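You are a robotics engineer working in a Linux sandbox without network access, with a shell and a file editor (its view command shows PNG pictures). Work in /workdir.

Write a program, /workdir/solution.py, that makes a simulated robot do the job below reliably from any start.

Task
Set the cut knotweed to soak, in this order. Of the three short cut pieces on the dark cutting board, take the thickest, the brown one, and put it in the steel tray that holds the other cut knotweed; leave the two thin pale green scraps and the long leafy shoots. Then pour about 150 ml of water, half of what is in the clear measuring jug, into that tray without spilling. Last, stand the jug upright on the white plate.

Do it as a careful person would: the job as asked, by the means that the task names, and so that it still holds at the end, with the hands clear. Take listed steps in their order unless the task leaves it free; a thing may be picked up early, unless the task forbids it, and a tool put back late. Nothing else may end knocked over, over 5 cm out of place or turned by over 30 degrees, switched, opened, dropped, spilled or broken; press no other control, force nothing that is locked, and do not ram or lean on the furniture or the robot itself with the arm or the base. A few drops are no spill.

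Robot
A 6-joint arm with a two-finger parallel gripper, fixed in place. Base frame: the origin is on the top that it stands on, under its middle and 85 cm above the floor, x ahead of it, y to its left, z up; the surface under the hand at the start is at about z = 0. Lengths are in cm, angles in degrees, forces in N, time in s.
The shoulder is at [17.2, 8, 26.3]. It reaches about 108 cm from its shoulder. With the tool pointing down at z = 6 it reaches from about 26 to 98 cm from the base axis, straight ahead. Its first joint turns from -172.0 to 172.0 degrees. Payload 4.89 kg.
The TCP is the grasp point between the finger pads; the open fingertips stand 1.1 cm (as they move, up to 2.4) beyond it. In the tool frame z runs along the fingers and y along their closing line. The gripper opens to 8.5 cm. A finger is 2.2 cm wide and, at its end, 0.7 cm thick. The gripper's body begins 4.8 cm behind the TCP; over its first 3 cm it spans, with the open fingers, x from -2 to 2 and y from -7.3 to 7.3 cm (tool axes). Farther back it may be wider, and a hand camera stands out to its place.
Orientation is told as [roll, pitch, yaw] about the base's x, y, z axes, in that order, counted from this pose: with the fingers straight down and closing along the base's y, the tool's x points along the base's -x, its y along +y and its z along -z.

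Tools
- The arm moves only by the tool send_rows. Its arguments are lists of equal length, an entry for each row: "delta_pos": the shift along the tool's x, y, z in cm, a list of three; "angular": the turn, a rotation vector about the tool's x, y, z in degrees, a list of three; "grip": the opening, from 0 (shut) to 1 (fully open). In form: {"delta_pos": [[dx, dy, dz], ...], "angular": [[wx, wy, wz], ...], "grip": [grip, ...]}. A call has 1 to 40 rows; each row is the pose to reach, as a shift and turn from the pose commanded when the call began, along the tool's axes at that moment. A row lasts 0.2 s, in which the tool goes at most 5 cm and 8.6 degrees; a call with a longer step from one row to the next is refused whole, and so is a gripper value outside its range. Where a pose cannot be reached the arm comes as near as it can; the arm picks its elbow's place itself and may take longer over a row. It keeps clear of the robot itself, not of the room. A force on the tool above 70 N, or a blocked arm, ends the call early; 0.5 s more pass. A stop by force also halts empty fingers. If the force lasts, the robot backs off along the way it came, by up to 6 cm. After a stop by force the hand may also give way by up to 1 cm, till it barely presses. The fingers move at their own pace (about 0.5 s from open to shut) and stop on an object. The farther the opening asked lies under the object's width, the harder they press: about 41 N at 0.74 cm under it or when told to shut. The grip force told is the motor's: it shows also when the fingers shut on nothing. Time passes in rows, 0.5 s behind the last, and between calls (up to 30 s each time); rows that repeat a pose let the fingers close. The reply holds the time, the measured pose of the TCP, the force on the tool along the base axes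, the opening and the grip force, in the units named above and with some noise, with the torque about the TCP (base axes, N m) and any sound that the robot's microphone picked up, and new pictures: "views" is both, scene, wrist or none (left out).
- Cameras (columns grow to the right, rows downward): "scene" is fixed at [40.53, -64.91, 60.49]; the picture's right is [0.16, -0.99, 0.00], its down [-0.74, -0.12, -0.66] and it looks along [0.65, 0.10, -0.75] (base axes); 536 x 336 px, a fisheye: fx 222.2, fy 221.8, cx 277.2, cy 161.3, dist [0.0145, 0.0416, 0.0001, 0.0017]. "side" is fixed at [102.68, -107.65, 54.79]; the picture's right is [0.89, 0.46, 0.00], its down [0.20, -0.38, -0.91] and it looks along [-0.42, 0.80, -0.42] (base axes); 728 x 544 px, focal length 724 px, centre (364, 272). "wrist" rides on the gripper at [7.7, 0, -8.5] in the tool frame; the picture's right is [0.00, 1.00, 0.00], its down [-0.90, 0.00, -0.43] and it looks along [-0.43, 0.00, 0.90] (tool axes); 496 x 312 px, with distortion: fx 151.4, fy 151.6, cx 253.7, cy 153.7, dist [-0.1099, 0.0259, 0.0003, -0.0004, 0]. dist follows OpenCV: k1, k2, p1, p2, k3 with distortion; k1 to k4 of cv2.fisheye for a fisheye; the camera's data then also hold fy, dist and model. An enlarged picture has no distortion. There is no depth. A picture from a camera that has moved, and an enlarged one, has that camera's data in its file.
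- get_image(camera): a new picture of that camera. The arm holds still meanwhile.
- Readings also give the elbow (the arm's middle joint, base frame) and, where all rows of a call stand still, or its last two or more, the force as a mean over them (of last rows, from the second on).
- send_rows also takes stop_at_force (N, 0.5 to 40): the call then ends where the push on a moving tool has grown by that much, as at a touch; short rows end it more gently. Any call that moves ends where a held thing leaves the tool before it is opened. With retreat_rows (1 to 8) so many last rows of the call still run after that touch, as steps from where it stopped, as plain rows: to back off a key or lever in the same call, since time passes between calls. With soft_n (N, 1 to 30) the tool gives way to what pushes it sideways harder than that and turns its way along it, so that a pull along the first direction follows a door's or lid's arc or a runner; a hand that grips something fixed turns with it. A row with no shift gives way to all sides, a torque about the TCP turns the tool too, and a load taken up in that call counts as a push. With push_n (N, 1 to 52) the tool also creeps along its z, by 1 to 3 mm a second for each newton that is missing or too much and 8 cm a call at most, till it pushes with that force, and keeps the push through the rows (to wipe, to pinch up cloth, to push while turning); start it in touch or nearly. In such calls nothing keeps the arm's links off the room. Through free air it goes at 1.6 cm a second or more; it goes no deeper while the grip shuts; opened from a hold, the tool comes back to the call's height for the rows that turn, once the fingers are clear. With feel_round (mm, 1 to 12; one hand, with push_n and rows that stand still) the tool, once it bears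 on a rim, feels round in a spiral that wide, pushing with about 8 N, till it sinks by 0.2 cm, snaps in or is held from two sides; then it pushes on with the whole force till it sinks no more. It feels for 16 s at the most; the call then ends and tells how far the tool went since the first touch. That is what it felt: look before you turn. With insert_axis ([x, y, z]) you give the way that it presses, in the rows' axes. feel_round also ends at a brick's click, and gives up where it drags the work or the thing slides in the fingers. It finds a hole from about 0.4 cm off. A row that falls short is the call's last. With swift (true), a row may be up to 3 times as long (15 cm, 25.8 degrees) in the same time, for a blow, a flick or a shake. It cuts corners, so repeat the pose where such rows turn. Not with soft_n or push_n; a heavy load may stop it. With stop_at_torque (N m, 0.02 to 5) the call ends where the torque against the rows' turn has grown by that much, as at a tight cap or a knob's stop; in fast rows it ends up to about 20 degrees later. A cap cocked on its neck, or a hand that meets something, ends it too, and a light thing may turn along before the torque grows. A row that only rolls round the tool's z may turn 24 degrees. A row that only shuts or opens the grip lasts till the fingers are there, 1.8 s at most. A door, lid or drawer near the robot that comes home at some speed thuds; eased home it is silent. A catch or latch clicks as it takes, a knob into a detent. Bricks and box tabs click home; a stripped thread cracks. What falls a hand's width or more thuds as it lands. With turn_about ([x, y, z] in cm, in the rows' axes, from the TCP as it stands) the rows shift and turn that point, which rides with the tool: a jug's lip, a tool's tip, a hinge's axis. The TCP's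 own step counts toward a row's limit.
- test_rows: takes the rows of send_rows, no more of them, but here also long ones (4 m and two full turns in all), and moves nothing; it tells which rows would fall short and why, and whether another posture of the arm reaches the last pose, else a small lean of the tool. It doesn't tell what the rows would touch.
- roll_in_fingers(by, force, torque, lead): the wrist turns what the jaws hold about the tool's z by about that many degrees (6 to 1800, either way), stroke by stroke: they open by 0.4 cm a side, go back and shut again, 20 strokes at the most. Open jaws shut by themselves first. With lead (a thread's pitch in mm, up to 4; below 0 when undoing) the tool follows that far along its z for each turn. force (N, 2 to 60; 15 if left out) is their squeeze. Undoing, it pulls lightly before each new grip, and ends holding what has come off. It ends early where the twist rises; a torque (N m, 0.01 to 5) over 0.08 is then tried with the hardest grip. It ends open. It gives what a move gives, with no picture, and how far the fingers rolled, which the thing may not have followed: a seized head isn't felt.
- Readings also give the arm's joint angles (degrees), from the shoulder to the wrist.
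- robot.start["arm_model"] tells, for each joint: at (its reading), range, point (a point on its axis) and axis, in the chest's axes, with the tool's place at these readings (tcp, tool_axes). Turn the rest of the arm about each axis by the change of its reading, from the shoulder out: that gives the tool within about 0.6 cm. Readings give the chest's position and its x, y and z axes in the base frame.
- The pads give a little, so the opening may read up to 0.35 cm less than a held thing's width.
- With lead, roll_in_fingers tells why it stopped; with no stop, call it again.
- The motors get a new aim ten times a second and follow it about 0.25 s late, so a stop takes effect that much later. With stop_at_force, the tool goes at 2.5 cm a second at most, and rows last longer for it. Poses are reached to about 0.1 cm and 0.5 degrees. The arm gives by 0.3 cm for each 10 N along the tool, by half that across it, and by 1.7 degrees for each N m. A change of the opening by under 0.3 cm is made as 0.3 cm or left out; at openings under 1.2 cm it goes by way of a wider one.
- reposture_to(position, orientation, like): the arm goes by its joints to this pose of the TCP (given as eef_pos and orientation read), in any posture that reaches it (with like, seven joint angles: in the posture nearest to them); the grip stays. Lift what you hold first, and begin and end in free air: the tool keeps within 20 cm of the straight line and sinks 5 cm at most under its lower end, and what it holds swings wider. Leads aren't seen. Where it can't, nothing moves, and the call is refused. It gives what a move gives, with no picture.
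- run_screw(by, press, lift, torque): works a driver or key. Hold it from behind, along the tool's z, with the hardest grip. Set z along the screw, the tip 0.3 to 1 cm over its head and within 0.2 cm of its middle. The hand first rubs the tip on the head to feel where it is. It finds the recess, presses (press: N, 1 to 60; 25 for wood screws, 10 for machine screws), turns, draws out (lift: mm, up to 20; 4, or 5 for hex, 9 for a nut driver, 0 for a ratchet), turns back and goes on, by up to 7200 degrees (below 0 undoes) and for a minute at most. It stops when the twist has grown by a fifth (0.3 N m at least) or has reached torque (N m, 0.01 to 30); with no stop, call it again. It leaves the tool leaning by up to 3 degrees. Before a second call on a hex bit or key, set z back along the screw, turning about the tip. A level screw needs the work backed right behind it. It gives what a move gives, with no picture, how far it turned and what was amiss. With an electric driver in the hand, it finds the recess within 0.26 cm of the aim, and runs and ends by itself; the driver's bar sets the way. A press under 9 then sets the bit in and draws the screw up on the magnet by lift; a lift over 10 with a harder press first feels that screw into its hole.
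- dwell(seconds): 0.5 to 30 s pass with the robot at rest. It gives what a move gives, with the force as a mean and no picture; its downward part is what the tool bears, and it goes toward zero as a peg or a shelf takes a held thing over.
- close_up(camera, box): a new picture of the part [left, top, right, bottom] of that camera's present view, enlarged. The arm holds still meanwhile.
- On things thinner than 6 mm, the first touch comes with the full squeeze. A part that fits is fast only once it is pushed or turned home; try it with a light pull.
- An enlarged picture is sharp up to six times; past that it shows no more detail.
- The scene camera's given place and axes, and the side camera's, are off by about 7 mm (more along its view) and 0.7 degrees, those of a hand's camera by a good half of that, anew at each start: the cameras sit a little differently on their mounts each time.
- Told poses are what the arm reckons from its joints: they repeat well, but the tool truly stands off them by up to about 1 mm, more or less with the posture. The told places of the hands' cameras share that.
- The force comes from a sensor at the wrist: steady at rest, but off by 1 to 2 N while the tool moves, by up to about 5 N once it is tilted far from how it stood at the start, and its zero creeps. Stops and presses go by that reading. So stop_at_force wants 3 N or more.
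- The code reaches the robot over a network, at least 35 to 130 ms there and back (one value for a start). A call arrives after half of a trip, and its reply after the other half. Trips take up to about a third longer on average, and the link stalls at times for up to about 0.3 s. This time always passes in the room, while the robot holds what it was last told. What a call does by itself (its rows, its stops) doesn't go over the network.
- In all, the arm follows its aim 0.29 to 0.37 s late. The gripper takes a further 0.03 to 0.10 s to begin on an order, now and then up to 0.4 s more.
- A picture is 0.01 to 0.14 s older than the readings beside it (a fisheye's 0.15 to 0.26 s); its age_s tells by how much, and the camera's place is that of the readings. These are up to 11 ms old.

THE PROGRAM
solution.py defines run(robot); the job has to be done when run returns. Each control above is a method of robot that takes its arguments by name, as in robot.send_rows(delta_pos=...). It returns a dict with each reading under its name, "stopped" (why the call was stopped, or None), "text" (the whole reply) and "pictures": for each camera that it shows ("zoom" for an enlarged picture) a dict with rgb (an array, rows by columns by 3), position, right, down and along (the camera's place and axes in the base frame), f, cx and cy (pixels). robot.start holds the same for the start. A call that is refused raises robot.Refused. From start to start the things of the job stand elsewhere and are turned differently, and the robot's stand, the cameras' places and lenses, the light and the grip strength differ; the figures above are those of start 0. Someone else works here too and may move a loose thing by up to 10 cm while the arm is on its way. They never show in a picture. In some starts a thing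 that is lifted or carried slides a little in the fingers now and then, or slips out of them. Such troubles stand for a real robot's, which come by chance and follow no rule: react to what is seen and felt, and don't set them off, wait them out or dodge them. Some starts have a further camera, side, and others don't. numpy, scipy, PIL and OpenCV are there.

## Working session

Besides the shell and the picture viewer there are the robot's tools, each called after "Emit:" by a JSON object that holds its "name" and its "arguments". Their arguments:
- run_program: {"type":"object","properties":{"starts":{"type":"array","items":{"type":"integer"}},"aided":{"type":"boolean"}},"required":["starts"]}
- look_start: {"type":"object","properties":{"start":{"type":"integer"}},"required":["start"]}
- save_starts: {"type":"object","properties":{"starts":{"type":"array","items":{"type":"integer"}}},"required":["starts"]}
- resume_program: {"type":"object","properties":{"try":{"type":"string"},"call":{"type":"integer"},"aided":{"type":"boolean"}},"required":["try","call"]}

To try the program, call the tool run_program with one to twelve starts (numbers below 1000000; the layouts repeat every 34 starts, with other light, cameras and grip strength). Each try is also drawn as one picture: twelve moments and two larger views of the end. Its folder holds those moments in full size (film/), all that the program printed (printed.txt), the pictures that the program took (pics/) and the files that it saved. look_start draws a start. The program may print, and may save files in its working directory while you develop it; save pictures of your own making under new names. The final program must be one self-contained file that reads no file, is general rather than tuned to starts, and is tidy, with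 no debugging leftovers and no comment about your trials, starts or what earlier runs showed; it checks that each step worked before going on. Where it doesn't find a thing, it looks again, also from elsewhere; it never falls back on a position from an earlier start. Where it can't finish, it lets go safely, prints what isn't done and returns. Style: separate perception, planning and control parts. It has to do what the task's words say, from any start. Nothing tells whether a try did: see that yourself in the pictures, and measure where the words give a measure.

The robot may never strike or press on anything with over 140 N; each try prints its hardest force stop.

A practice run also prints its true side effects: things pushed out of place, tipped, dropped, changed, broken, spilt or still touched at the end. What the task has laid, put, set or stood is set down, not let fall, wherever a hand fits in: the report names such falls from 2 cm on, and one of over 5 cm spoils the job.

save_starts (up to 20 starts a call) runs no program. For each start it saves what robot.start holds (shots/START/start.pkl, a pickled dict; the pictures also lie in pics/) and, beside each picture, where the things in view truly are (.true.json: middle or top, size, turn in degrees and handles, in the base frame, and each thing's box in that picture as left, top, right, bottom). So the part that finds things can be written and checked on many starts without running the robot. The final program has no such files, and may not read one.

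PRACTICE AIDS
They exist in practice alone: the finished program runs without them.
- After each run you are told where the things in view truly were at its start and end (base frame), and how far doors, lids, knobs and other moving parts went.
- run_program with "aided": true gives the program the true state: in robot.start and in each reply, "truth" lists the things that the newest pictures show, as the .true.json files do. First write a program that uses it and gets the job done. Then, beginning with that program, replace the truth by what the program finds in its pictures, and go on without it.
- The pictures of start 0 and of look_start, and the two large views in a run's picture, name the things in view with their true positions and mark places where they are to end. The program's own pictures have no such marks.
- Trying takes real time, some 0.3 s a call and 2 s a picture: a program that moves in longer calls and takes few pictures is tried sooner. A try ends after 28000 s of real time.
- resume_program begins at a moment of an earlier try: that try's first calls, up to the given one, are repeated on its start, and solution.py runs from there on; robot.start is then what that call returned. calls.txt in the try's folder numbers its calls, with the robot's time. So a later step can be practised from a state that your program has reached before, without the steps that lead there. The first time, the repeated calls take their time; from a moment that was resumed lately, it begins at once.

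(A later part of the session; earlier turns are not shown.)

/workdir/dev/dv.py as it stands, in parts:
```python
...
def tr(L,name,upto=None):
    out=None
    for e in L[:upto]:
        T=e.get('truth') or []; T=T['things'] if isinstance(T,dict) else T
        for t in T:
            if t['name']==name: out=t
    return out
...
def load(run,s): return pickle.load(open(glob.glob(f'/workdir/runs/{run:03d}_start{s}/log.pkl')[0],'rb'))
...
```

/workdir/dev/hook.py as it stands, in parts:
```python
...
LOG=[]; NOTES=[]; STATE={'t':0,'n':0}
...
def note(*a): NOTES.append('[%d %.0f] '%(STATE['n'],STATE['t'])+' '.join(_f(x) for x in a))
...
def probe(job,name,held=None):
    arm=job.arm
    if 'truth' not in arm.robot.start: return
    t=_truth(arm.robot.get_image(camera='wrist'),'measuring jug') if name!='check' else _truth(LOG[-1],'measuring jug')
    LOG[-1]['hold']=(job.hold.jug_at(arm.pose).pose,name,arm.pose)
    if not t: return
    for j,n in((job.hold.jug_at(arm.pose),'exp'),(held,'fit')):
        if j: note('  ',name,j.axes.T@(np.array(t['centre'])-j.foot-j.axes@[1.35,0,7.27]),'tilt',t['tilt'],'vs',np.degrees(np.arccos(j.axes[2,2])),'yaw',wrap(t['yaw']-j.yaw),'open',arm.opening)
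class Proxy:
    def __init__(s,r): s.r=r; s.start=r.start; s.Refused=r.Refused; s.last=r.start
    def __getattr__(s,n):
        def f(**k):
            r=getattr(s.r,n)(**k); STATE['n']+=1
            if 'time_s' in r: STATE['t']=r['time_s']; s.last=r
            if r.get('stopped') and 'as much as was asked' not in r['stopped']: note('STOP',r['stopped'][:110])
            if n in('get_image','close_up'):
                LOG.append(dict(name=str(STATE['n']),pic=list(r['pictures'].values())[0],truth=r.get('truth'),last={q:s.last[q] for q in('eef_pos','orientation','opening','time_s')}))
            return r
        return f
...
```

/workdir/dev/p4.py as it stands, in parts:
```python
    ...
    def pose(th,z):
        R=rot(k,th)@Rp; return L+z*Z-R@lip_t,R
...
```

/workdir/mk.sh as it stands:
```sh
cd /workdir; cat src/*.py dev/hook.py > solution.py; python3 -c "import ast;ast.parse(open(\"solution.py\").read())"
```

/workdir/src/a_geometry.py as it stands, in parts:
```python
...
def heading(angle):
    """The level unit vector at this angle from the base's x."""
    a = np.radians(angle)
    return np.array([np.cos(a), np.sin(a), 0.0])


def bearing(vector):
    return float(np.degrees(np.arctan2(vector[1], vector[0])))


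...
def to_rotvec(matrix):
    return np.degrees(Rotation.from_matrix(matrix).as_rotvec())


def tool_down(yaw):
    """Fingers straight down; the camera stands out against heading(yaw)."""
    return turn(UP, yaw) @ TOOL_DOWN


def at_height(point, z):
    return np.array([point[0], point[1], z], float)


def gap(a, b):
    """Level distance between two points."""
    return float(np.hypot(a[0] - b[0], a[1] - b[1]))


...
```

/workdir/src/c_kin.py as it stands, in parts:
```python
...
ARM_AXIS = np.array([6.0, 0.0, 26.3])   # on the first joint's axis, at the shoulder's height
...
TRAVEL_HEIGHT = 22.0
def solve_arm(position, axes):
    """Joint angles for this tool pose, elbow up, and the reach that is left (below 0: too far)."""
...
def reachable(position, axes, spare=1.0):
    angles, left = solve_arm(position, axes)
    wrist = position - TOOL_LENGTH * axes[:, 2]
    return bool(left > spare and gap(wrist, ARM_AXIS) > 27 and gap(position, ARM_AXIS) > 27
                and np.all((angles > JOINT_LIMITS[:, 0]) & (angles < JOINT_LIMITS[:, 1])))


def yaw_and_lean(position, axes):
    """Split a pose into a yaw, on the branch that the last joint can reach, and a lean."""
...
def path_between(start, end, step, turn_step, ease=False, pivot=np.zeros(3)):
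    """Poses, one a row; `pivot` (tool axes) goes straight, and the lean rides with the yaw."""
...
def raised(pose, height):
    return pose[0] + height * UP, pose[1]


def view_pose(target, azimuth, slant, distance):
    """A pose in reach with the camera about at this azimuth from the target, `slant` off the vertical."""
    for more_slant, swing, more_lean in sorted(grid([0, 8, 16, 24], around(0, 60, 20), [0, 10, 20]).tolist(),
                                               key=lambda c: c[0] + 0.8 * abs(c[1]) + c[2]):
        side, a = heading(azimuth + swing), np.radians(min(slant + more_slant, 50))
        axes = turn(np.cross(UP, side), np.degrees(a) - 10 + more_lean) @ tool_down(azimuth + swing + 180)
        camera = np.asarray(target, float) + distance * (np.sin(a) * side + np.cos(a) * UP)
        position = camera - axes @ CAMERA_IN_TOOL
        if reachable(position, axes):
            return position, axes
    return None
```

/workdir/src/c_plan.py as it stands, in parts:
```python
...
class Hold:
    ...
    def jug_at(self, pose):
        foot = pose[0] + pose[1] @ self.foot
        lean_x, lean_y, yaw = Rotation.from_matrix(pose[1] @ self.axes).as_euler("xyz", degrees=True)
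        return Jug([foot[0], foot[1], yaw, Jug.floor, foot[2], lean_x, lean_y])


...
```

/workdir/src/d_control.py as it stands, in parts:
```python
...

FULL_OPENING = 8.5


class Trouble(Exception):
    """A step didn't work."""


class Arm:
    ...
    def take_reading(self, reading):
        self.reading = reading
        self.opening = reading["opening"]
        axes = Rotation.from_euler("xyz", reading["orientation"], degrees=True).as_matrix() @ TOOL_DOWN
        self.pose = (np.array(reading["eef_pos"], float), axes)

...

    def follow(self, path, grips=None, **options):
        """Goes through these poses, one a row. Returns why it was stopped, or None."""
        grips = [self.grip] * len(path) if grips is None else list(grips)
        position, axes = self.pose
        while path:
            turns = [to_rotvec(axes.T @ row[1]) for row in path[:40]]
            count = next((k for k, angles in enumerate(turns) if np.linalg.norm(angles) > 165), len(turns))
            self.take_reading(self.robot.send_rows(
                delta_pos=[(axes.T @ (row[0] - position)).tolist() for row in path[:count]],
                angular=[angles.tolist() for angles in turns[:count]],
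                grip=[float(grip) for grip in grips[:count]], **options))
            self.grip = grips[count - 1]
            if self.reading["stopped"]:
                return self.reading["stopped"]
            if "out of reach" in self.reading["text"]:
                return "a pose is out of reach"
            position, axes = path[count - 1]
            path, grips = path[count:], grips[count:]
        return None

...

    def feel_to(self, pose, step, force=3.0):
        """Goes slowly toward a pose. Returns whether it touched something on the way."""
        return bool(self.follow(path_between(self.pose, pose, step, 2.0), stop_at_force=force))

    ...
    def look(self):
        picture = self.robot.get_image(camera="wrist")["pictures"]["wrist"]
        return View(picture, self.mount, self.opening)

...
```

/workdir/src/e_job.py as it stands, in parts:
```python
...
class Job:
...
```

```bash
cd /workdir && cat src/b4_things.py; cat mont.py; for s in 49 50 51 52; do echo == $s; cat runs/012_start$s/notes.txt | cut -c1-170; done
```

```text
def outline_score(edges, outline):
    """Scores rows of x, y, yaw by the edges that the views show along a level outline."""
    tangents = tangents_of(outline)

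    def score(trials):
        points, along = placed(outline, trials), placed(tangents, trials * [0, 0, 1])
        return np.mean([edge.along(points, along).mean(1) for edge in edges], 0)
    return score


def brighter_inside(views, outline, pose, margin):
    """From -1, darker just inside an outline than just outside all round, to 1, brighter."""
    inward = np.cross(UP, tangents_of(outline))
    rings = placed(np.stack([outline + margin * inward, outline - margin * inward]), np.array([pose] * 2))
    steps = []
    for view in views:
        inside, outside = np.log(grey(view.sample(view.rgb, rings)) + 8.0)
        steps.append(np.tanh((inside - outside) / 0.1) * view.clear(rings).all(0))
    return float(np.mean(steps))


def yellowness(rgb):
    """High on knotweed; low on grey, white and reddish brown."""
    red, green, blue = np.moveaxis(np.log(rgb + 6.0), -1, 0)
    return (green - blue) - 0.5 * (red - green)


class Board:
    length, width, top = 44.0, 27.0, 1.9
    outline = rounded_rectangle(length, width, 0.3) + top * UP

    def __init__(self, pose):
        self.centre, self.yaw = at_height(pose, self.top), float(pose[2])

    def local(self, points):
        return (np.asarray(points, float) - self.centre) @ turn(UP, self.yaw)

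    def outside(self, points):
        """How far these points lie outside the board's edge, 0 if over it."""
        beyond = np.abs(self.local(points)[..., :2]) - [self.length / 2, self.width / 2]
        return np.linalg.norm(np.maximum(beyond, 0), axis=-1)


def find_board(views, centre, half):
    """The dark rectangle with knotweed on it, or None."""
    score = outline_score([Edges(view) for view in views], Board.outline)
    face = grid(around(0, 20, 0.5), around(0, 12, 0.5), [Board.top + 0.7])
    best, best_value = None, 0.55
    for guess in find_outline(views[0], Board.outline, centre, half, np.arange(-90, 90, 2.0), 8):
        pose, value = climb(score, guess, [0.4, 0.4, 1.0])
        value -= 0.4 * brighter_inside(views, Board.outline, pose, 1.5)
        colour = yellowness(views[0].sample(views[0].rgb, placed(face, pose[None])))
        if value > best_value and np.percentile(colour, 95) - np.median(colour) > 0.1:
            best, best_value = Board(pose), value
    note('board',best and best.centre,best_value)
    return best


class Tray:
    """The steel tray. Its pose is x, y, yaw, the rim's height, and its two slopes."""

    length, width, corner, depth = 23.5, 19.6, 3.2, 2.7
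    floor_length, floor_width = 19.5, 15.5
    rim = rounded_rectangle(length, width, corner)
    inner_rim = rounded_rectangle(length - 1.1, width - 1.1, corner - 0.55)

    def __init__(self, pose):
        self.pose = np.asarray(pose, float)
        self.axes = self.rotations(self.pose[None])[0]
        self.centre = at_height(pose, pose[3])

    @staticmethod
    def rotations(poses):
        return Rotation.from_euler("xyz", poses[:, [4, 5, 2]], degrees=True).as_matrix()

    def floor_point(self, x, y):
        return self.centre + self.axes @ [x, y, -self.depth]

    def local(self, points):
        return (np.asarray(points, float) - self.centre) @ self.axes

    def covers(self, points, margin=0.0):
        local = np.abs(self.local(points))
        return (local[..., 0] < self.length / 2 + margin) & (local[..., 1] < self.width / 2 + margin)


def tray_score(edges):
    model = np.vstack([Tray.rim, Tray.inner_rim])
    tangents = np.vstack([tangents_of(Tray.rim), tangents_of(Tray.inner_rim)])

    def score(trials):
        axes = Tray.rotations(trials).transpose(0, 2, 1)
        points = model @ axes + trials[:, None, [0, 1, 3]]
        return np.mean([edge.along(points, tangents @ axes).mean(1) for edge in edges], 0)
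    return score


def fit_tray(edges, guesses):
    """The tray near any of the level guesses (x, y, yaw), or None."""
    score = tray_score(edges)
    tops = []
    for x, y, yaw in guesses:
        trials = grid(around(x, 1.2, 0.6), around(y, 1.2, 0.6), around(yaw, 2.0, 2.0),
                      [2.8, 3.4, 4.0], [-8.0, -4.0, 0.0, 4.0, 8.0], [0.0])
        values = scores_of(score, trials)
        tops += [climb(score, trials[k], [0.3, 0.3, 1.0, 0.3, 2.0, 2.0], 3) for k in np.argsort(-values)[:2]]
    pose, value = max(tops, key=lambda top: top[1])
    note('tray',pose,value)
    return Tray(pose) if value > 0.35 else None


def tray_contents(view, tray):
    """Points of the tray's floor (its own x and y) that knotweed lies on."""
    spots = np.stack(np.meshgrid(around(0, 9.0, 0.2), around(0, 7.0, 0.2), [0.7 - Tray.depth]), -1)[:, :, 0]
    colour = blur(yellowness(view.sample(view.rgb, tray.centre + spots @ tray.axes.T)), 1.2)
    covered = ndimage.binary_opening(colour > np.percentile(colour, 45) + 0.05, np.ones((3, 3)))
    return spots[covered][:, :2]


def tray_stayed(view, tray):
    """Whether the view shows the tray's rim where it was."""
    pose, value = climb(tray_score([Edges(view)]), tray.pose, [0.2, 0.2, 0, 0, 0, 0], 2)
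    note('tray stayed',gap(pose,tray.pose),value)
    return value > 0.15 and gap(pose, tray.pose) < 0.8


class Plate:
    radius, rim_height, floor = 9.93, 1.95, 0.65
    outline = circle(radius, rim_height)


def find_plate(views, centre, half):
    """The middle of the white disc that all the views show at one place, or None."""
    score = outline_score([Edges(view) for view in views], Plate.outline)
    best, best_value = None, 0.45
    for view in views:
        for guess in find_outline(view, Plate.outline, centre, half, [0.0], 5):
            pose, value = climb(score, guess, [0.4, 0.4, 0.0])
            value += 0.3 * brighter_inside(views, Plate.outline, pose, 1.0)
            if value > best_value:
                best, best_value = at_height(pose, 0.0), value
    note('plate',best,best_value)
    return best


def ring_mean(image, seen, inner, outer):
    """The mean of what is seen between two radii (pixels) around each pixel, and the share seen."""
    steps = np.arange(-int(outer), int(outer) + 1)
    radius = np.hypot(*np.meshgrid(steps, steps))
    kernel = ((radius >= inner) & (radius <= outer)).astype(np.float32)
    share, total = (cv2.filter2D(part.astype(np.float32), -1, kernel / kernel.sum(),
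                                 borderType=cv2.BORDER_CONSTANT) for part in (seen, image * seen))
    return total / np.maximum(share, 1e-3), share


def spot_water(views, centre, half, allowed, count=3):
    """Places where the views agree on a blue-grey disc of the jug's size, the plainest first."""
    contrasts, shares = [], []
    for view in views:
        plane = Map(view, centre, half, 3.5, 2.0)
        red, green, blue = np.moveaxis(np.log(blur(plane.rgb, 0.7) + 6.0), -1, 0)
        tint, light = 0.5 * (green + blue) - red, grey(plane.rgb)
        usual = np.median(light[plane.seen])
        tint = np.clip(tint - np.median(tint[plane.seen]), -0.02, 0.25)
        lit = (light > 0.4 * usual) & (light < 1.25 * usual)
        disc, share = ring_mean(tint * lit, plane.seen, 0.0, 4.5 * plane.scale)
        ring, _ = ring_mean(tint, plane.seen, 6.5 * plane.scale, 10.0 * plane.scale)
        contrasts.append(np.where(share > 0.6, disc - ring, np.inf))
        shares.append(share > 0.6)
    contrast = np.min(contrasts, 0) * np.where(np.sum(shares, 0) > 1, 1.0, 0.5)
    contrast[~(np.any(shares, 0) & allowed(plane.points))] = 0.0
    rows, cols = np.nonzero((contrast == ndimage.maximum_filter(contrast, 21)) & (contrast > 0.02))
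    order = np.argsort(-contrast[rows, cols])[:count]
    note('water',plane.points[rows[order], cols[order],:2].tolist(),contrast[rows, cols][order])
    return [at_height(plane.points[rows[k], cols[k]], 0.0) for k in order]


class Piece:
    """The thick cut piece: its middle, and the direction of its length."""

    length, thickness = 4.9, 1.42

    def __init__(self, centre, yaw):
        self.centre, self.yaw = np.asarray(centre, float), float(yaw)


def piece_score(plane, plant):
    """Scores rows of x, y, yaw by how well a bar of the piece's size fits a map of plant colour."""
    half_length, half_width = Piece.length / 2, Piece.thickness / 2
    along, across = np.linspace(-1, 1, 13) * (half_length - 0.15), np.linspace(-1, 1, 5) * (half_width - 0.12)
    parts = [grid(along, across, [0.0])]
    parts += [grid([side * (half_length + 0.25), side * (half_length + 0.6)], across, [0.0]) for side in (1, -1)]
    parts += [grid(along, [side * (half_width + 0.22), side * (half_width + 0.45)], [0.0]) for side in (1, -1)]

    def score(trials):
        pixels = [plane.pixel(placed(part, trials)).astype(np.float32) for part in parts]
        bar, *around_it = (cv2.remap(plant, p[..., 0], p[..., 1], cv2.INTER_LINEAR).mean(1) for p in pixels)
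        ends, sides = np.sort(around_it[:2], 0), np.sort(around_it[2:], 0)
        return bar - 0.6 * ends[1] - 0.3 * ends[0] - 0.25 * sides[1] - 0.5 * sides[0]
    return score


def find_piece(view, centre, half, z, allowed):
    """The thick piece lying at height z, among the places that `allowed` accepts, or None."""
    plane = Map(view, centre, half, z, 8.0)
    colour = yellowness(blur(plane.rgb, 0.8))
    usable = plane.seen & allowed(plane.points)
    if usable.sum() < 100:
        return None
    plant = np.clip((colour - np.median(colour[usable]) - 0.05) / 0.27, 0, 1) * plane.seen
    score = piece_score(plane, plant.astype(np.float32))
    spots = plane.points[::2, ::2][(usable & (blur(plant, 2.0) > 0.55))[::2, ::2]]
    if not len(spots):
        return None
    yaws = np.arange(0, 180, 10.0)
    trials = np.c_[np.repeat(spots[:, :2], len(yaws), 0), np.tile(yaws, len(spots))]
    values = scores_of(score, trials)
    pose, value = climb(score, trials[np.argmax(values)], [0.1, 0.1, 3.0])
    note('piece',pose,value, values[np.hypot(*(trials[:,:2]-pose[:2]).T)>3].max(initial=0))
    return Piece(at_height(pose, z), pose[2]) if value > 0.55 else None
import sys,cv2,numpy as np
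def mont(files,out,cols,scale=1.0,labels=None):
    ims=[cv2.imread(f) if isinstance(f,str) else f for f in files]
    ims=[cv2.resize(i,None,fx=scale,fy=scale,interpolation=cv2.INTER_AREA if scale<1 else cv2.INTER_CUBIC) for i in ims]
    h=max(i.shape[0] for i in ims); w=max(i.shape[1] for i in ims)
    rows=(len(ims)+cols-1)//cols
    M=np.zeros((rows*h,cols*w,3),np.uint8)
    for k,i in enumerate(ims):
        i=i.copy()
        if labels: cv2.putText(i,str(labels[k]),(3,14),0,0.5,(0,255,255),1)
        M[k//cols*h:k//cols*h+i.shape[0],k%cols*w:k%cols*w+i.shape[1]]=i
    cv2.imwrite(out,M)
if __name__=='__main__':
    mont(sys.argv[4:],sys.argv[1],int(sys.argv[2]),float(sys.argv[3]),[f[-22:] for f in sys.argv[4:]])
== 49
[2 2] board [ 67.49 -18.15   1.9 ] 0.87
[13 21] mount [-0.04 -0.05  0.62 -0.51  0.18 -0.4 ]
[13 21] board [ 67.89 -17.6    1.9 ] 0.87
[13 21] tray [ 82.48  -6.39 -52.5    4.    -8.    -1.  ] 0.56
[15 28] piece [ 60.82 -13.72 125.5 ] 0.83 0.42
[18 33] piece [ 60.81 -13.8  124.5 ] 0.84 0.53
[21 39] gripped 1.31 27.30
[21 39] place [-3.5   3.5  -0.14] 1748
[25 46] tray stayed 0.14 0.38
[27 51] piece down True [ 0.02 -0.    0.06] 1.31 [0.2 0.3 1. ]
[32 58] piece [82.6  -1.96 35.5 ] 0.71 0.00
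[36 64] plate [ 32.   -35.29   0.  ] 0.82
[36 64] water [[ 58.5  -55.84]] [0.07]
[42 72] jug [ 57.73 -55.5  -10.38   4.31   0.  ] 0.41 0.29 300.08
[45 78] jug stayed [-0.05 -0.2   0.  ] 0.37
[48 86] jug gripped 4.88 41.80 [0.2 0.8 2.7] [0.09 0.05 0.07]
[49 86]    check [0.34 0.   0.03] tilt 0 vs 0.00 yaw -0.62 open 4.88
[51 88]    check [ 0.3   0.   -0.06] tilt 1 vs 0.54 yaw -0.63 open 4.88
[55 100]    check [ 0.28  0.04 -0.01] tilt 0 vs 0.28 yaw 0.27 open 4.88
[57 106]    check [ 0.3  -0.08 -0.48] tilt 1 vs 0.22 yaw -2.62 open 4.88
[57 106] tray stayed 0.10 0.33
[57 106] pour 300.08 150.06 56.54 68.48
[60 120]    tipped [ 0.36 -0.1  -0.72] tilt 70 vs 68.40 yaw -14.51 open 4.80
[62 125]    tipped [ 0.34 -0.1  -0.72] tilt 70 vs 68.50 yaw -14.50 open 4.80
[64 130]    check [ 0.26 -0.2  -1.02] tilt 1 vs 0.00 yaw -8.52 open 4.72
[65 136] STOP stopped in row 25: the held thing left the tool; the commanded pose is now the measured one
[65 136] Traceback (most recent call last):
  File "solution.py", line 1456, in run
    try: _run(Proxy(robot))
         ~~~~^^^^^^^^^^^^^^
  File "solution.py", line 1422, in run
    job.stand_jug_on_plate()
    ~~~~~~~~~~~~~~~~~~~~~~^^
  File "solution.py", line 1408, in stand_jug_on_plate
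    self.carry_jug(at_height(self.plate, height), yaw)
    ~~~~~~~~~~~~~~^^^^^^^^^^^^^^^^^^^^^^^^^^^^^^^^^^^^
  File "solution.py", line 1320, in carry_jug
    self.arm.move(self.hold.upright(foot, yaw), step, 5.0, ease=True, pivot=self.hold.foot)
    ~~~~~~~~~~~~~^^^^^^^^^^^^^^^^^^^^^^^^^^^^^^^^^^^^^^^^^^^^^^^^^^^^^^^^^^^^^^^^^^^^^^^^^^
  File "solution.py", line 1029, in move
    raise Trouble(f"the arm was stopped: {stopped}")
<run_path>.Trouble: the arm was stopped: stopped in row 25: the held thing left the tool; the commanded pose is now the measured one

== 50
[2 2] board [ 64.49 -13.85   1.9 ] 0.84
[13 22] mount [-0.16 -0.12 -0.16  0.08 -0.01  0.16]
[13 22] board [ 64.44 -14.1    1.9 ] 0.85
[13 22] tray [ 79.    -2.81 -52.5    4.    -7.5   -1.5 ] 0.54
[15 28] piece [ 68.52 -33.76  41.5 ] 0.56 0.44
[18 32] piece [ 68.46 -33.55  48.5 ] 0.79 0.00
[21 38] gripped 1.36 21.80
[21 38] place [-5.    3.5  -0.14] 1743
[25 46] tray stayed 0.10 0.34
[27 51] piece down True [-0.01  0.02  0.13] 1.32 [ 0.  -0.1  0.7]
[32 57] piece [78.5   3.03 36.25] 0.74 0.00
[36 63] plate [ 33.28 -27.67   0.  ] 1.17
[36 63] water [[ 75.48 -57.82]] [0.07]
[42 72] jug [ 74.41 -58.52 -33.62   4.3    0.  ] 0.37 0.26 299.27
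[42 72] shift 1.50 [-2.  0.  0.] 105 lean 3.50
[44 74] jug stayed [-0.2  0.1  0. ] 0.30
[47 82] jug gripped 0.52 24.60 [-0.3  0.3  0.4] [ 0.04 -0.    0.  ]
[49 84]    rim lifted [ 0.18  0.23 -0.15] tilt 1 vs 0.51 yaw 1.53 open 0.52
[52 94]    rim turned [ 0.17  0.17 -0.1 ] tilt 1 vs 0.30 yaw 1.53 open 0.52
[53 97] jug down True [-0.05 -0.02  0.1 ] 0.52 [ 0.4 -0.6 -2.7]
[61 110] jug [ 72.24 -58.32  72.75   4.34   0.  ] 0.41 0.32 302.51
[64 117] jug stayed [ 0.  -0.1  0. ] 0.35
[67 125] jug gripped 4.88 25.90 [ 0.  -2.1  0.6] [-0.03  0.05  0.04]
[68 125]    check [0.21 0.11 0.03] tilt 1 vs 0.00 yaw -0.75 open 4.88
[70 128]    check [0.16 0.1  0.01] tilt 1 vs 0.51 yaw -0.75 open 4.88
[76 156]    check [ 0.33 -0.07 -1.35] tilt 2 vs 0.10 yaw -4.55 open 4.80
[78 163]    check [ 0.33 -0.03 -1.31] tilt 2 vs 0.10 yaw -4.55 open 4.80
[78 163] tray stayed 0.10 0.38
[78 163] pour 302.51 151.88 56.43 68.37
[81 176]    tipped [ 0.28  0.02 -1.37] tilt 71 vs 68.90 yaw -14.24 open 4.80
[83 181]    tipped [ 0.28  0.01 -1.36] tilt 71 vs 68.90 yaw -14.24 open 4.80
[85 186]    check [ 0.28 -0.13 -1.61] tilt 2 vs 0.32 yaw -6.45 open 4.76
[88 197]    check [ 0.27 -0.16 -1.87] tilt 1 vs 0.41 yaw -8.55 open 4.72
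[88 197] plate [ 33.28 -27.82   0.  ] 0.79
[90 199]    check [ 0.19 -0.15 -1.82] tilt 1 vs 0.41 yaw -8.55 open 4.72
[90 199] plate [ 33.33 -27.82   0.  ] 0.78
[92 201] jug down True [0.02 0.02 2.01] 4.72 [ 0.4 -0.3 -0.2]
[95 207] Traceback (most recent call last):
  File "solution.py", line 1456, in run
    try: _run(Proxy(robot))
         ~~~~^^^^^^^^^^^^^^
  File "solution.py", line 1422, in run
    job.stand_jug_on_plate()
    ~~~~~~~~~~~~~~~~~~~~~~^^
  File "solution.py", line 1414, in stand_jug_on_plate
    jug = self.look_at_jug(self.plate)
  File "solution.py", line 1189, in look_at_jug
    views = [self.arm.look_from(target, toward_robot + swing, slant, 33, 13.5)
             ~~~~~~~~~~~~~~~~~~^^^^^^^^^^^^^^^^^^^^^^^^^^^^^^^^^^^^^^^^^^^^^^^
  File "solution.py", line 1078, in look_from
    self.travel(pose)
    ~~~~~~~~~~~^^^^^^
  File "solution.py", line 1040, in travel
    self.move(pose, opening=opening)
    ~~~~~~~~~^^^^^^^^^^^^^^^^^^^^^^^
  File "solution.py", line 1029, in move
    raise Trouble(f"the arm was stopped: {stopped}")
<run_path>.Trouble: the arm was stopped: a pose is out of reach

== 51
[2 2] board [ 64.19 -14.65   1.9 ] 0.79
[13 21] mount [ 0.26 -0.05  0.49 -0.44 -0.2  -0.04]
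[13 21] board [ 64.54 -14.25   1.9 ] 0.83
[13 21] tray [ 79.08  -2.95 -52.5    4.08  -8.    -1.5 ] 0.54
[15 28] piece [ 55.95 -14.91  80.38] 0.75 0.44
[18 32] piece [ 56.   -15.05  80.38] 0.72 0.58
[21 38] gripped 1.36 18.40
[21 38] place [-5.    3.5  -0.14] 1712
[25 44] tray stayed 0.00 0.35
[27 49] piece down True [-0.01 -0.02  0.08] 1.32 [-0.2  0.5  0.8]
[32 55] piece [78.45  2.53 37.  ] 0.70 0.00
[36 61] plate [ 32.68 -33.07   0.  ] 1.09
[36 61] water [[ 68.08 -55.47]] [0.06]
[42 70] jug [  66.71  -55.57 -132.38    4.36    0.  ] 0.41 0.29 304.13
[45 73] jug stayed [-0.05  0.    0.  ] 0.41
[48 81] jug gripped 4.88 32.70 [0.3 0.6 2.4] [-0.07 -0.08  0.03]
[49 81]    check [ 0.23 -0.06  0.03] tilt 1 vs 0.00 yaw -0.63 open 4.88
[51 83]    check [ 0.23 -0.09  0.01] tilt 1 vs 0.22 yaw -0.63 open 4.88
[55 98]    check [ 0.38 -0.16 -1.83] tilt 2 vs 0.22 yaw -5.53 open 4.80
[57 104]    check [ 0.24 -0.14 -2.2 ] tilt 2 vs 0.10 yaw -7.53 open 4.72
[57 104] tray stayed 0.14 0.35
[57 104] pour 304.13 153.10 56.35 68.30
[60 118]    tipped [ 0.26 -0.19 -2.19] tilt 70 vs 68.60 yaw -21.94 open 4.72
[62 123]    tipped [ 0.26 -0.19 -2.19] tilt 70 vs 68.60 yaw -21.94 open 4.72
[64 128]    check [ 0.27 -0.23 -2.22] tilt 2 vs 0.36 yaw -7.43 open 4.72
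[67 138]    check [ 0.15 -0.22 -2.36] tilt 0 vs 0.40 yaw -10.52 open 4.60
[67 138] plate [ 32.63 -33.22   0.  ] 0.79
[69 140]    check [ 0.14 -0.29 -2.46] tilt 0 vs 0.10 yaw -10.52 open 4.60
[69 140] plate [ 32.58 -33.22   0.  ] 0.76
[71 143] jug down True [-0.05 -0.    2.35] 4.60 [-0.6 -0.2 -1.6]
[74 149] Traceback (most recent call last):
  File "solution.py", line 1456, in run
    try: _run(Proxy(robot))
         ~~~~^^^^^^^^^^^^^^
  File "solution.py", line 1422, in run
    job.stand_jug_on_plate()
    ~~~~~~~~~~~~~~~~~~~~~~^^
  File "solution.py", line 1414, in stand_jug_on_plate
    jug = self.look_at_jug(self.plate)
  File "solution.py", line 1189, in look_at_jug
    views = [self.arm.look_from(target, toward_robot + swing, slant, 33, 13.5)
             ~~~~~~~~~~~~~~~~~~^^^^^^^^^^^^^^^^^^^^^^^^^^^^^^^^^^^^^^^^^^^^^^^
  File "solution.py", line 1078, in look_from
    self.travel(pose)
    ~~~~~~~~~~~^^^^^^
  File "solution.py", line 1040, in travel
    self.move(pose, opening=opening)
    ~~~~~~~~~^^^^^^^^^^^^^^^^^^^^^^^
  File "solution.py", line 1029, in move
    raise Trouble(f"the arm was stopped: {stopped}")
<run_path>.Trouble: the arm was stopped: a pose is out of reach

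== 52
[2 3] board [ 60.79 -10.75   1.9 ] 0.80
[13 22] mount [-0.11  0.07 -0.04 -0.26 -0.01  0.14]
[13 22] board [ 60.99 -10.65   1.9 ] 0.83
[13 22] tray [ 75.65   0.61 -52.5    4.15  -8.    -0.5 ] 0.54
[15 29] piece [ 52.81 -15.2   40.75] 0.77 0.42
[18 32] piece [ 52.9  -15.13  41.12] 0.83 0.36
[21 39] gripped 1.32 17.00
[21 39] place [-3.5   3.5  -0.14] 1716
[25 46] tray stayed 0.10 0.39
[27 51] piece down True [ 0.04 -0.03 -0.06] 1.36 [-0.9  0.   0.8]
[32 58] piece [75.91  5.01 36.25] 0.71 0.00
[36 64] plate [ 54.75 -55.89   0.  ] 1.08
[36 64] water [[ 72.6  -70.89]] [0.08]
[42 73] jug [ 71.89 -70.22  28.75   4.41   0.  ] 0.43 0.29 308.18
[42 73] shift 1.50 [-2.  4.  0.] 75 lean 3.50
[44 78] jug stayed [-0.05 -0.1   0.  ] 0.31
[47 85] jug gripped 0.36 20.40 [-0.9  0.8  0.2] [-0.01  0.03  0.  ]
[49 88]    rim lifted [ 0.15  0.26 -0.1 ] tilt 1 vs 0.22 yaw 2.15 open 0.36
[52 98]    rim turned [ 0.15  0.23 -0.13] tilt 1 vs 0.32 yaw 2.55 open 0.36
[53 101] jug down True [ 0.03 -0.06  0.18] 0.36 [-0.2 -0.2 -4. ]
[61 117] jug [ 69.82 -66.19 106.38   4.43   0.  ] 0.41 0.31 309.81
[64 123] jug stayed [-0.1  -0.15  0.  ] 0.33
[67 132] jug gripped 4.92 23.70 [-0.5 -0.6  2.6] [-0.04 -0.03  0.11]
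[68 132]    check [0.13 0.11 0.03] tilt 0 vs 0.00 yaw 0.62 open 4.92
[70 134]    check [0.21 0.08 0.05] tilt 0 vs 0.10 yaw 0.62 open 4.88
[76 162]    check [0.1  0.09 0.03] tilt 1 vs 0.20 yaw 1.42 open 4.88
[78 168]    check [0.16 0.06 0.04] tilt 0 vs 0.22 yaw 1.43 open 4.88
[78 168] tray stayed 0.10 0.36
[78 168] pour 309.81 157.36 56.09 68.04
[81 182]    tipped [ 0.09  0.05 -0.06] tilt 68 vs 68.30 yaw 3.16 open 4.88
[83 187]    tipped [ 0.17  0.06 -0.03] tilt 68 vs 68.30 yaw 3.16 open 4.88
[85 192]    check [0.15 0.1  0.04] tilt 0 vs 0.60 yaw 0.73 open 4.88
[88 203]    check [0.11 0.07 0.01] tilt 1 vs 0.22 yaw 1.62 open 4.88
[88 203] plate [ 54.75 -55.94   0.  ] 0.63
[90 205]    check [0.16 0.06 0.01] tilt 1 vs 0.22 yaw 1.62 open 4.88
[90 205] plate [ 54.65 -55.94   0.  ] 0.65
[92 210] jug down True [-0.01 -0.02 -0.03] 4.88 [-0.3 -0.2 -1.5]
[101 224] jug [ 54.78 -56.   -51.62   2.6    0.65] 0.36 0.31 164.82
```

```bash
cd /workdir && python3 -c "
import pickle
s=pickle.load(open('shots/0/start.pkl','rb'))
import pprint; pprint.pprint(s['arm_model'],width=200)
"; ls runs | tail -30; ls runs/012_start49 runs/012_start49/film
```

```text
{'at': [-54.5, -7.48, 0.0, 116.64, 109.18, 90.0, -54.5],
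 'axis': [[0.0, 0.0, 1.0], [0.8141, 0.5807, 0.0], [0.0, 0.0, 0.0], [0.8141, 0.5807, 0.0], [-0.8141, -0.5807, 0.0], [-0.5807, 0.8141, -0.0003], [0.0001, -0.0003, -1.0]],
 'point': [[6.0, 0.0, 0.0], [17.23, 8.01, 0.0], [17.23, 8.01, 0.0], [3.36, 4.91, 42.14], [24.86, -25.24, 29.28], [35.2, -17.86, 29.28], [41.01, -26.0, 19.28]],
 'range': [[-170.0, 170.0], [-95.0, 112.0], [0.0, 0.0], [2.0, 164.0], [-66.0, 273.0], [-170.0, 170.0], [-175.0, 175.0]],
 'slides': [False, False, False, False, False, False, False],
 'tcp': [41.01, -26.01, 5.08],
 'tool_axes': [[-1.0, -0.0001, -0.0001], [-0.0001, 1.0, -0.0003], [0.0001, -0.0003, -1.0]]}
005_start27
005_start29
006_start17
007_start17
008_start17
009_start16
009_start2
009_start9
010_start34
010_start35
010_start36
010_start37
010_start38
010_start39
010_start40
010_start41
010_start42
010_start43
010_start44
010_start45
011_start39
011_start44
012_start46
012_start47
012_start48
012_start49
012_start50
012_start51
012_start52
012_start53
runs/012_start49:
calls.txt
film
film.png
log.pkl
notes.txt
pics
printed.txt
solution.py

runs/012_start49/film:
00_0s.png
01_14s.png
02_20s.png
03_33s.png
04_46s.png
05_61s.png
06_69s.png
07_83s.png
08_96s.png
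09_112s.png
10_120s.png
11_136s.png
```

View /workdir/runs/012_start49/film.png

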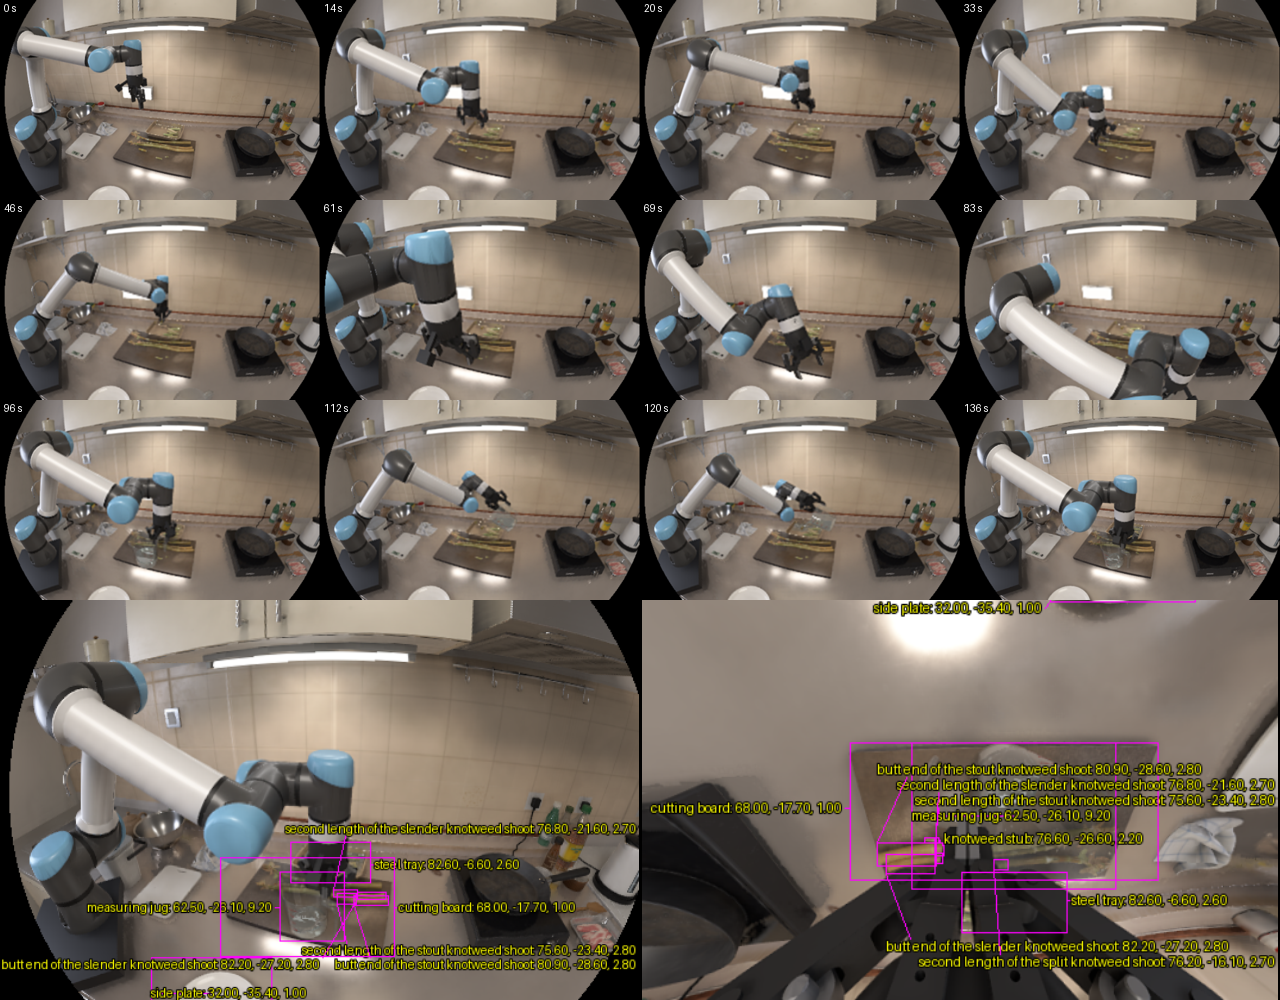

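```bash
cd /workdir && tail -4 runs/012_start50/calls.txt | cut -c1-600; echo; tail -3 runs/012_start48/calls.txt | cut -c1-600; echo; cat runs/012_start49/printed.txt | tail -30 | cut -c1-300; python3 - <<'E'
exec(open('/workdir/dev/dv.py').read())
for s in (50,51,53):
    L=load(12,s); pl=np.array(tr(L,'side plate')['centre']); t=at_height(pl,1.0)
    az=bearing(ARM_AXIS-t)
    for sw,sl in((40,45),(-40,45),(0,30)):
        p=view_pose(t,az+sw,sl,33)
        print(s,sw,p and (p[0],solve_arm(*p)[0],gap(p[0]-24.2*p[1][:,2],ARM_AXIS)))
E
```

```text
92 201.4 s send_rows
93 203.5 s send_rows
94 205.4 s send_rows
95 207.4 s send_rows

41 71.3 s send_rows
42 71.3 s close_up
43 73.3 s send_rows

CRASH ^^^^^^^^^^^^^^^^^^^^^^^^^^^^^^^^^^^^^^^^^^^^^^^^^^^^^^^^^^^^^^^^^^^^^^^^
  File "solution.py", line 1029, in move
    raise Trouble(f"the arm was stopped: {stopped}")
<run_path>.Trouble: the arm was stopped: stopped in row 25: the held thing left the tool; the commanded pose is now the measured one

50 40 (array([ 21.63, -30.94,  21.79]), array([-109.22,  -13.18,  138.11,  103.7 ,   61.5 , -129.15]), 34.47994522320186)
50 -40 (array([ 40.46, -18.01,  21.79]), array([-27.1 ,   2.35, 129.46, 125.96, 124.57, 100.24]), 43.05003147284095)
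50 0 (array([ 35.1 , -21.77,  24.23]), array([-46.83, -14.34, 139.14, 135.51, 106.99,  57.08]), 34.22084706792351)
51 40 (array([ 20.69, -34.98,  21.79]), array([-109.64,   -8.35,  135.31,  108.46,   59.74, -123.57]), 37.1364792773272)
51 -40 (array([ 37.08, -21.76,  21.79]), array([-34.88,  -2.47, 139.73, 146.73, 123.85,  73.34]), 37.13647927732717)
51 0 (array([ 26.46, -31.88,  24.23]), array([-92.02, -18.96, 139.81, 124.14,  70.26, -80.34]), 32.69835853843091)
53 40 (array([ 22.63, -30.58,  21.79]), array([-107.33,  -12.97,  138.  ,  103.92,   61.41, -128.9 ]), 34.59170538598561)
53 -40 (array([ 41.07, -17.11,  21.79]), array([-25.52,   2.52, 129.29, 126.01, 124.58, 100.16]), 43.168639124850266)
53 0 (array([ 35.82, -21.03,  24.23]), array([-45.17, -14.09, 138.97, 135.58, 106.99,  57.09]), 34.357930701047756)
```

```bash
cd /workdir && python3 - <<'E'
exec(open('/workdir/dev/dv.py').read())
for s in (50,):
    L=load(12,s); pl=np.array(tr(L,'side plate')['centre']); t=at_height(pl,1.0)
    az=bearing(ARM_AXIS-t)
    e=L[-1]; print(e['name'],e['last'])
    p0=e['hold'][2] if 'hold' in e else None
    p=view_pose(t,az+40,45,33)
    st=(at_height(p0[0],22),p0[1])
    for q in path_between(st,p,4,8)[::2]: print(q[0],solve_arm(*q)[0],gap(q[0]-24.2*q[1][:,2],ARM_AXIS))
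import glob,json
P=[]
for s in range(34):
    f=glob.glob(f'/workdir/shots/{s}/**/*scene*.true.json',recursive=True)+glob.glob(f'/workdir/shots/{s}/**/*side*.true.json',recursive=True)+glob.glob(f'/workdir/shots/{s}/**/*wrist*.true.json',recursive=True)
    T={}
    for g in f:
        j=json.load(open(g)); j=j['things'] if isinstance(j,dict) else j
        for t in j: T[t['name']]=t
    P.append(T)
    g=lambda n:(np.round(T[n]['centre'][:2],0).tolist(),T[n].get('yaw')) if n in T else None
    print(s,g('measuring jug'),g('side plate'),g('cutting board'))
pickle.dump(P,open('dev/layouts.pkl','wb'))
E
```

```text
90 {'eef_pos': [38.04, -33.97, 15.38], 'orientation': [2.8, -0.7, 37.4], 'opening': 4.72, 'time_s': 198.6}
[ 35.31 -33.46  21.96] [ -69.61    1.12  123.28  120.65   84.29 -103.39] 45.18646659782836
[ 29.84 -32.45  21.89] [ -83.79   -5.7   130.47  117.22   73.72 -110.82] 40.195166584821365
[ 24.37 -31.44  21.82] [-100.31  -11.32  136.13  109.36   64.81 -122.09] 36.06464847121056
0 ([72.0, -68.0], -130.0) ([42.0, -41.0], 87.0) ([61.0, -11.0], -51.0)
1 ([69.0, -71.0], -46.0) ([39.0, -37.0], -158.0) ([64.0, -14.0], -51.0)
2 ([82.0, -69.0], -130.0) ([61.0, -60.0], 36.0) ([68.0, -18.0], -51.0)
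3 ([74.0, -62.0], -121.0) ([32.0, -32.0], 165.0) ([64.0, -14.0], -51.0)
4 ([65.0, -65.0], -25.0) ([47.0, -49.0], 68.0) ([68.0, -18.0], -51.0)
5 ([70.0, -59.0], 119.0) ([45.0, -42.0], 52.0) None
6 ([57.0, -60.0], 42.0) ([37.0, -38.0], 79.0) None
7 ([72.0, -68.0], 145.0) ([32.0, -31.0], 49.0) ([61.0, -11.0], -51.0)
8 ([70.0, -62.0], 128.0) ([44.0, -46.0], 126.0) None
9 ([72.0, -79.0], -19.0) ([46.0, -44.0], -160.0) None
10 ([73.0, -76.0], -105.0) ([46.0, -42.0], 169.0) ([64.0, -14.0], -51.0)
11 ([74.0, -58.0], -43.0) ([42.0, -46.0], 158.0) ([64.0, -14.0], -51.0)
12 ([71.0, -59.0], 99.0) ([45.0, -44.0], 146.0) None
13 ([67.0, -73.0], -11.0) ([52.0, -54.0], 30.0) None
14 ([76.0, -72.0], 174.0) ([39.0, -40.0], 33.0) None
15 ([59.0, -56.0], -10.0) ([32.0, -35.0], 38.0) None
16 ([76.0, -59.0], -33.0) ([33.0, -28.0], -23.0) ([64.0, -14.0], -51.0)
17 ([66.0, -57.0], -133.0) ([33.0, -33.0], 119.0) ([64.0, -14.0], -51.0)
18 ([73.0, -70.0], 30.0) ([55.0, -56.0], -129.0) None
19 ([63.0, -57.0], 7.0) ([34.0, -27.0], -52.0) None
20 ([68.0, -78.0], -45.0) ([43.0, -48.0], 60.0) ([68.0, -18.0], -51.0)
21 ([84.0, -51.0], -144.0) ([34.0, -32.0], 150.0) None
22 ([76.0, -70.0], -119.0) ([35.0, -37.0], -61.0) None
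23 ([74.0, -76.0], 41.0) ([54.0, -55.0], -133.0) None
24 ([66.0, -64.0], 116.0) ([35.0, -35.0], -33.0) None
25 ([71.0, -72.0], -112.0) ([43.0, -46.0], 49.0) ([68.0, -18.0], -51.0)
26 ([72.0, -66.0], -130.0) ([50.0, -44.0], 83.0) ([64.0, -14.0], -51.0)
27 ([69.0, -70.0], -86.0) ([36.0, -35.0], -125.0) None
28 ([64.0, -64.0], -45.0) ([38.0, -35.0], -46.0) None
29 ([76.0, -66.0], -145.0) ([49.0, -42.0], -53.0) ([68.0, -18.0], -51.0)
30 ([60.0, -52.0], -72.0) ([42.0, -36.0], 145.0) ([64.0, -14.0], -51.0)
31 ([69.0, -59.0], 131.0) ([37.0, -34.0], 120.0) None
32 ([70.0, -71.0], 35.0) ([47.0, -46.0], 129.0) None
33 ([71.0, -62.0], -161.0) ([40.0, -44.0], 46.0) None
```

```bash
cd /workdir && python3 - <<'E'
import re
p='src/d_control.py'; s=open(p).read()
old=s[s.index('    def follow('):s.index('    def feel_to(')]
new='''    @staticmethod
    def rows(start, path):
        """The first poses of a path that fit into one call, as its shifts and turns."""
        position, axes = start
        turns = [to_rotvec(axes.T @ row[1]) for row in path[:CHUNK[0]]]
        count = next((k for k, angles in enumerate(turns) if np.linalg.norm(angles) > 165), len(turns))
        return {"delta_pos": [(axes.T @ (row[0] - position)).tolist() for row in path[:count]],
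                "angular": [angles.tolist() for angles in turns[:count]]}

    def follow(self, path, grips=None, **options):
        """Goes through these poses, one a row. Returns why it was stopped, or None."""
        grips = [self.grip] * len(path) if grips is None else [float(grip) for grip in grips]
        start = self.pose
        while path:
            rows = self.rows(start, path)
            count = len(rows["angular"])
            self.take_reading(self.robot.send_rows(**rows, grip=grips[:count], **options))
            self.grip = grips[count - 1]
            after_rows(self)
            if self.reading["stopped"]:
                return self.reading["stopped"]
            if "out of reach" in self.reading["text"]:
                note(self.reading['text'][:400])
                return OUT_OF_REACH
            start, path, grips = path[count - 1], path[count:], grips[count:]
        return None

    def move(self, pose, step=4.0, turn_step=8.0, opening=None, **shape):
        path = path_between(self.pose, pose, step, turn_step, **shape) + [pose]
        stopped = self.follow(path, None if opening is None else [opening / FULL_OPENING] * len(path))
        if stopped:
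            raise (OutOfReach if stopped == OUT_OF_REACH else Trouble)(f"the arm was stopped: {stopped}")

    def travel(self, pose):
        """Goes to a pose with an empty, open hand, above everything on the counter."""
        for leg in route(self.pose, pose):
            self.move(leg, opening=None if gap(leg[0], self.pose[0]) < 0.5 else FULL_OPENING)

'''
s=s.replace(old,new)
s=s.replace('''class Trouble(Exception):
    """A step didn't work."""
''','''OUT_OF_REACH = "a pose is out of reach"


class Trouble(Exception):
    """A step didn't work."""


class OutOfReach(Trouble):
    """The arm fell short of a pose."""
''').replace('FULL_OPENING = 8.5\n\n\n','FULL_OPENING = 8.5\n')
s=s.replace('''        self.travel(pose)
        return self.look()''','''        try:
            self.travel(pose)
        except OutOfReach:
            pass    # the camera's pose is known wherever it came to rest
        return self.look()''')
open(p,'w').write(s)
p='src/c_kin.py'; s=open(p).read()
s=s.replace('''def view_pose(''','''def route(start, goal):
    """Poses to go through from one to the other, as high as the way needs and the arm's reach allows."""
    height = TRAVEL_HEIGHT if gap(start[0], goal[0]) > 12 else min(TRAVEL_HEIGHT, max(start[0][2], goal[0][2]))

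    def above(pose):
        lifts = [lift for lift in np.arange(height - pose[0][2], 2.5, -1.0) if reachable(*raised(pose, lift), 0.5)]
        return [raised(pose, lift) for lift in lifts[:1]]

    legs = [start] + above(start) + above(goal) + [goal]
    poses = []
    for first, second in zip(legs, legs[1:]):
        if not all(reachable(*pose, 0.0) for pose in path_between(first, second, 4.0, 8.0)[:-1]):
            axes = path_between(first, second, 4.0, 8.0)
            axes = tool_down(yaw_and_lean(*axes[len(axes) // 2])[0])
            middle = (first[0] + second[0]) / 2 - ARM_AXIS
            reach = np.clip(np.hypot(*middle[:2]), 48.0, 78.0)
            poses.append((at_height(ARM_AXIS + reach * heading(bearing(middle)), TRAVEL_HEIGHT + 2), axes))
        poses.append(second)
    return poses


def view_pose(''')
open(p,'w').write(s)
p='dev/hook.py'; s=open(p).read()
s=s.replace('class Proxy:','''CHUNK=[40]; JOB=[]; FINE=True
def after_rows(arm):
    job=JOB[0] if JOB else None
    held=job is not None and job.hold is not None
    CHUNK[0]=10 if held and FINE else 40
    if held and FINE: probe(job,'f z%.0f'%job.hold.jug_at(arm.pose).foot[2]); LOG[-1]['pic']=LOG[-1]['pic'] if STATE['n']%3==0 else None
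_init=Job.__init__
def _i(s,a): _init(s,a); JOB.append(s)
Job.__init__=_i
class Proxy:''')
open(p,'w').write(s)
E
sh mk.sh
```

```text
(no output)
```

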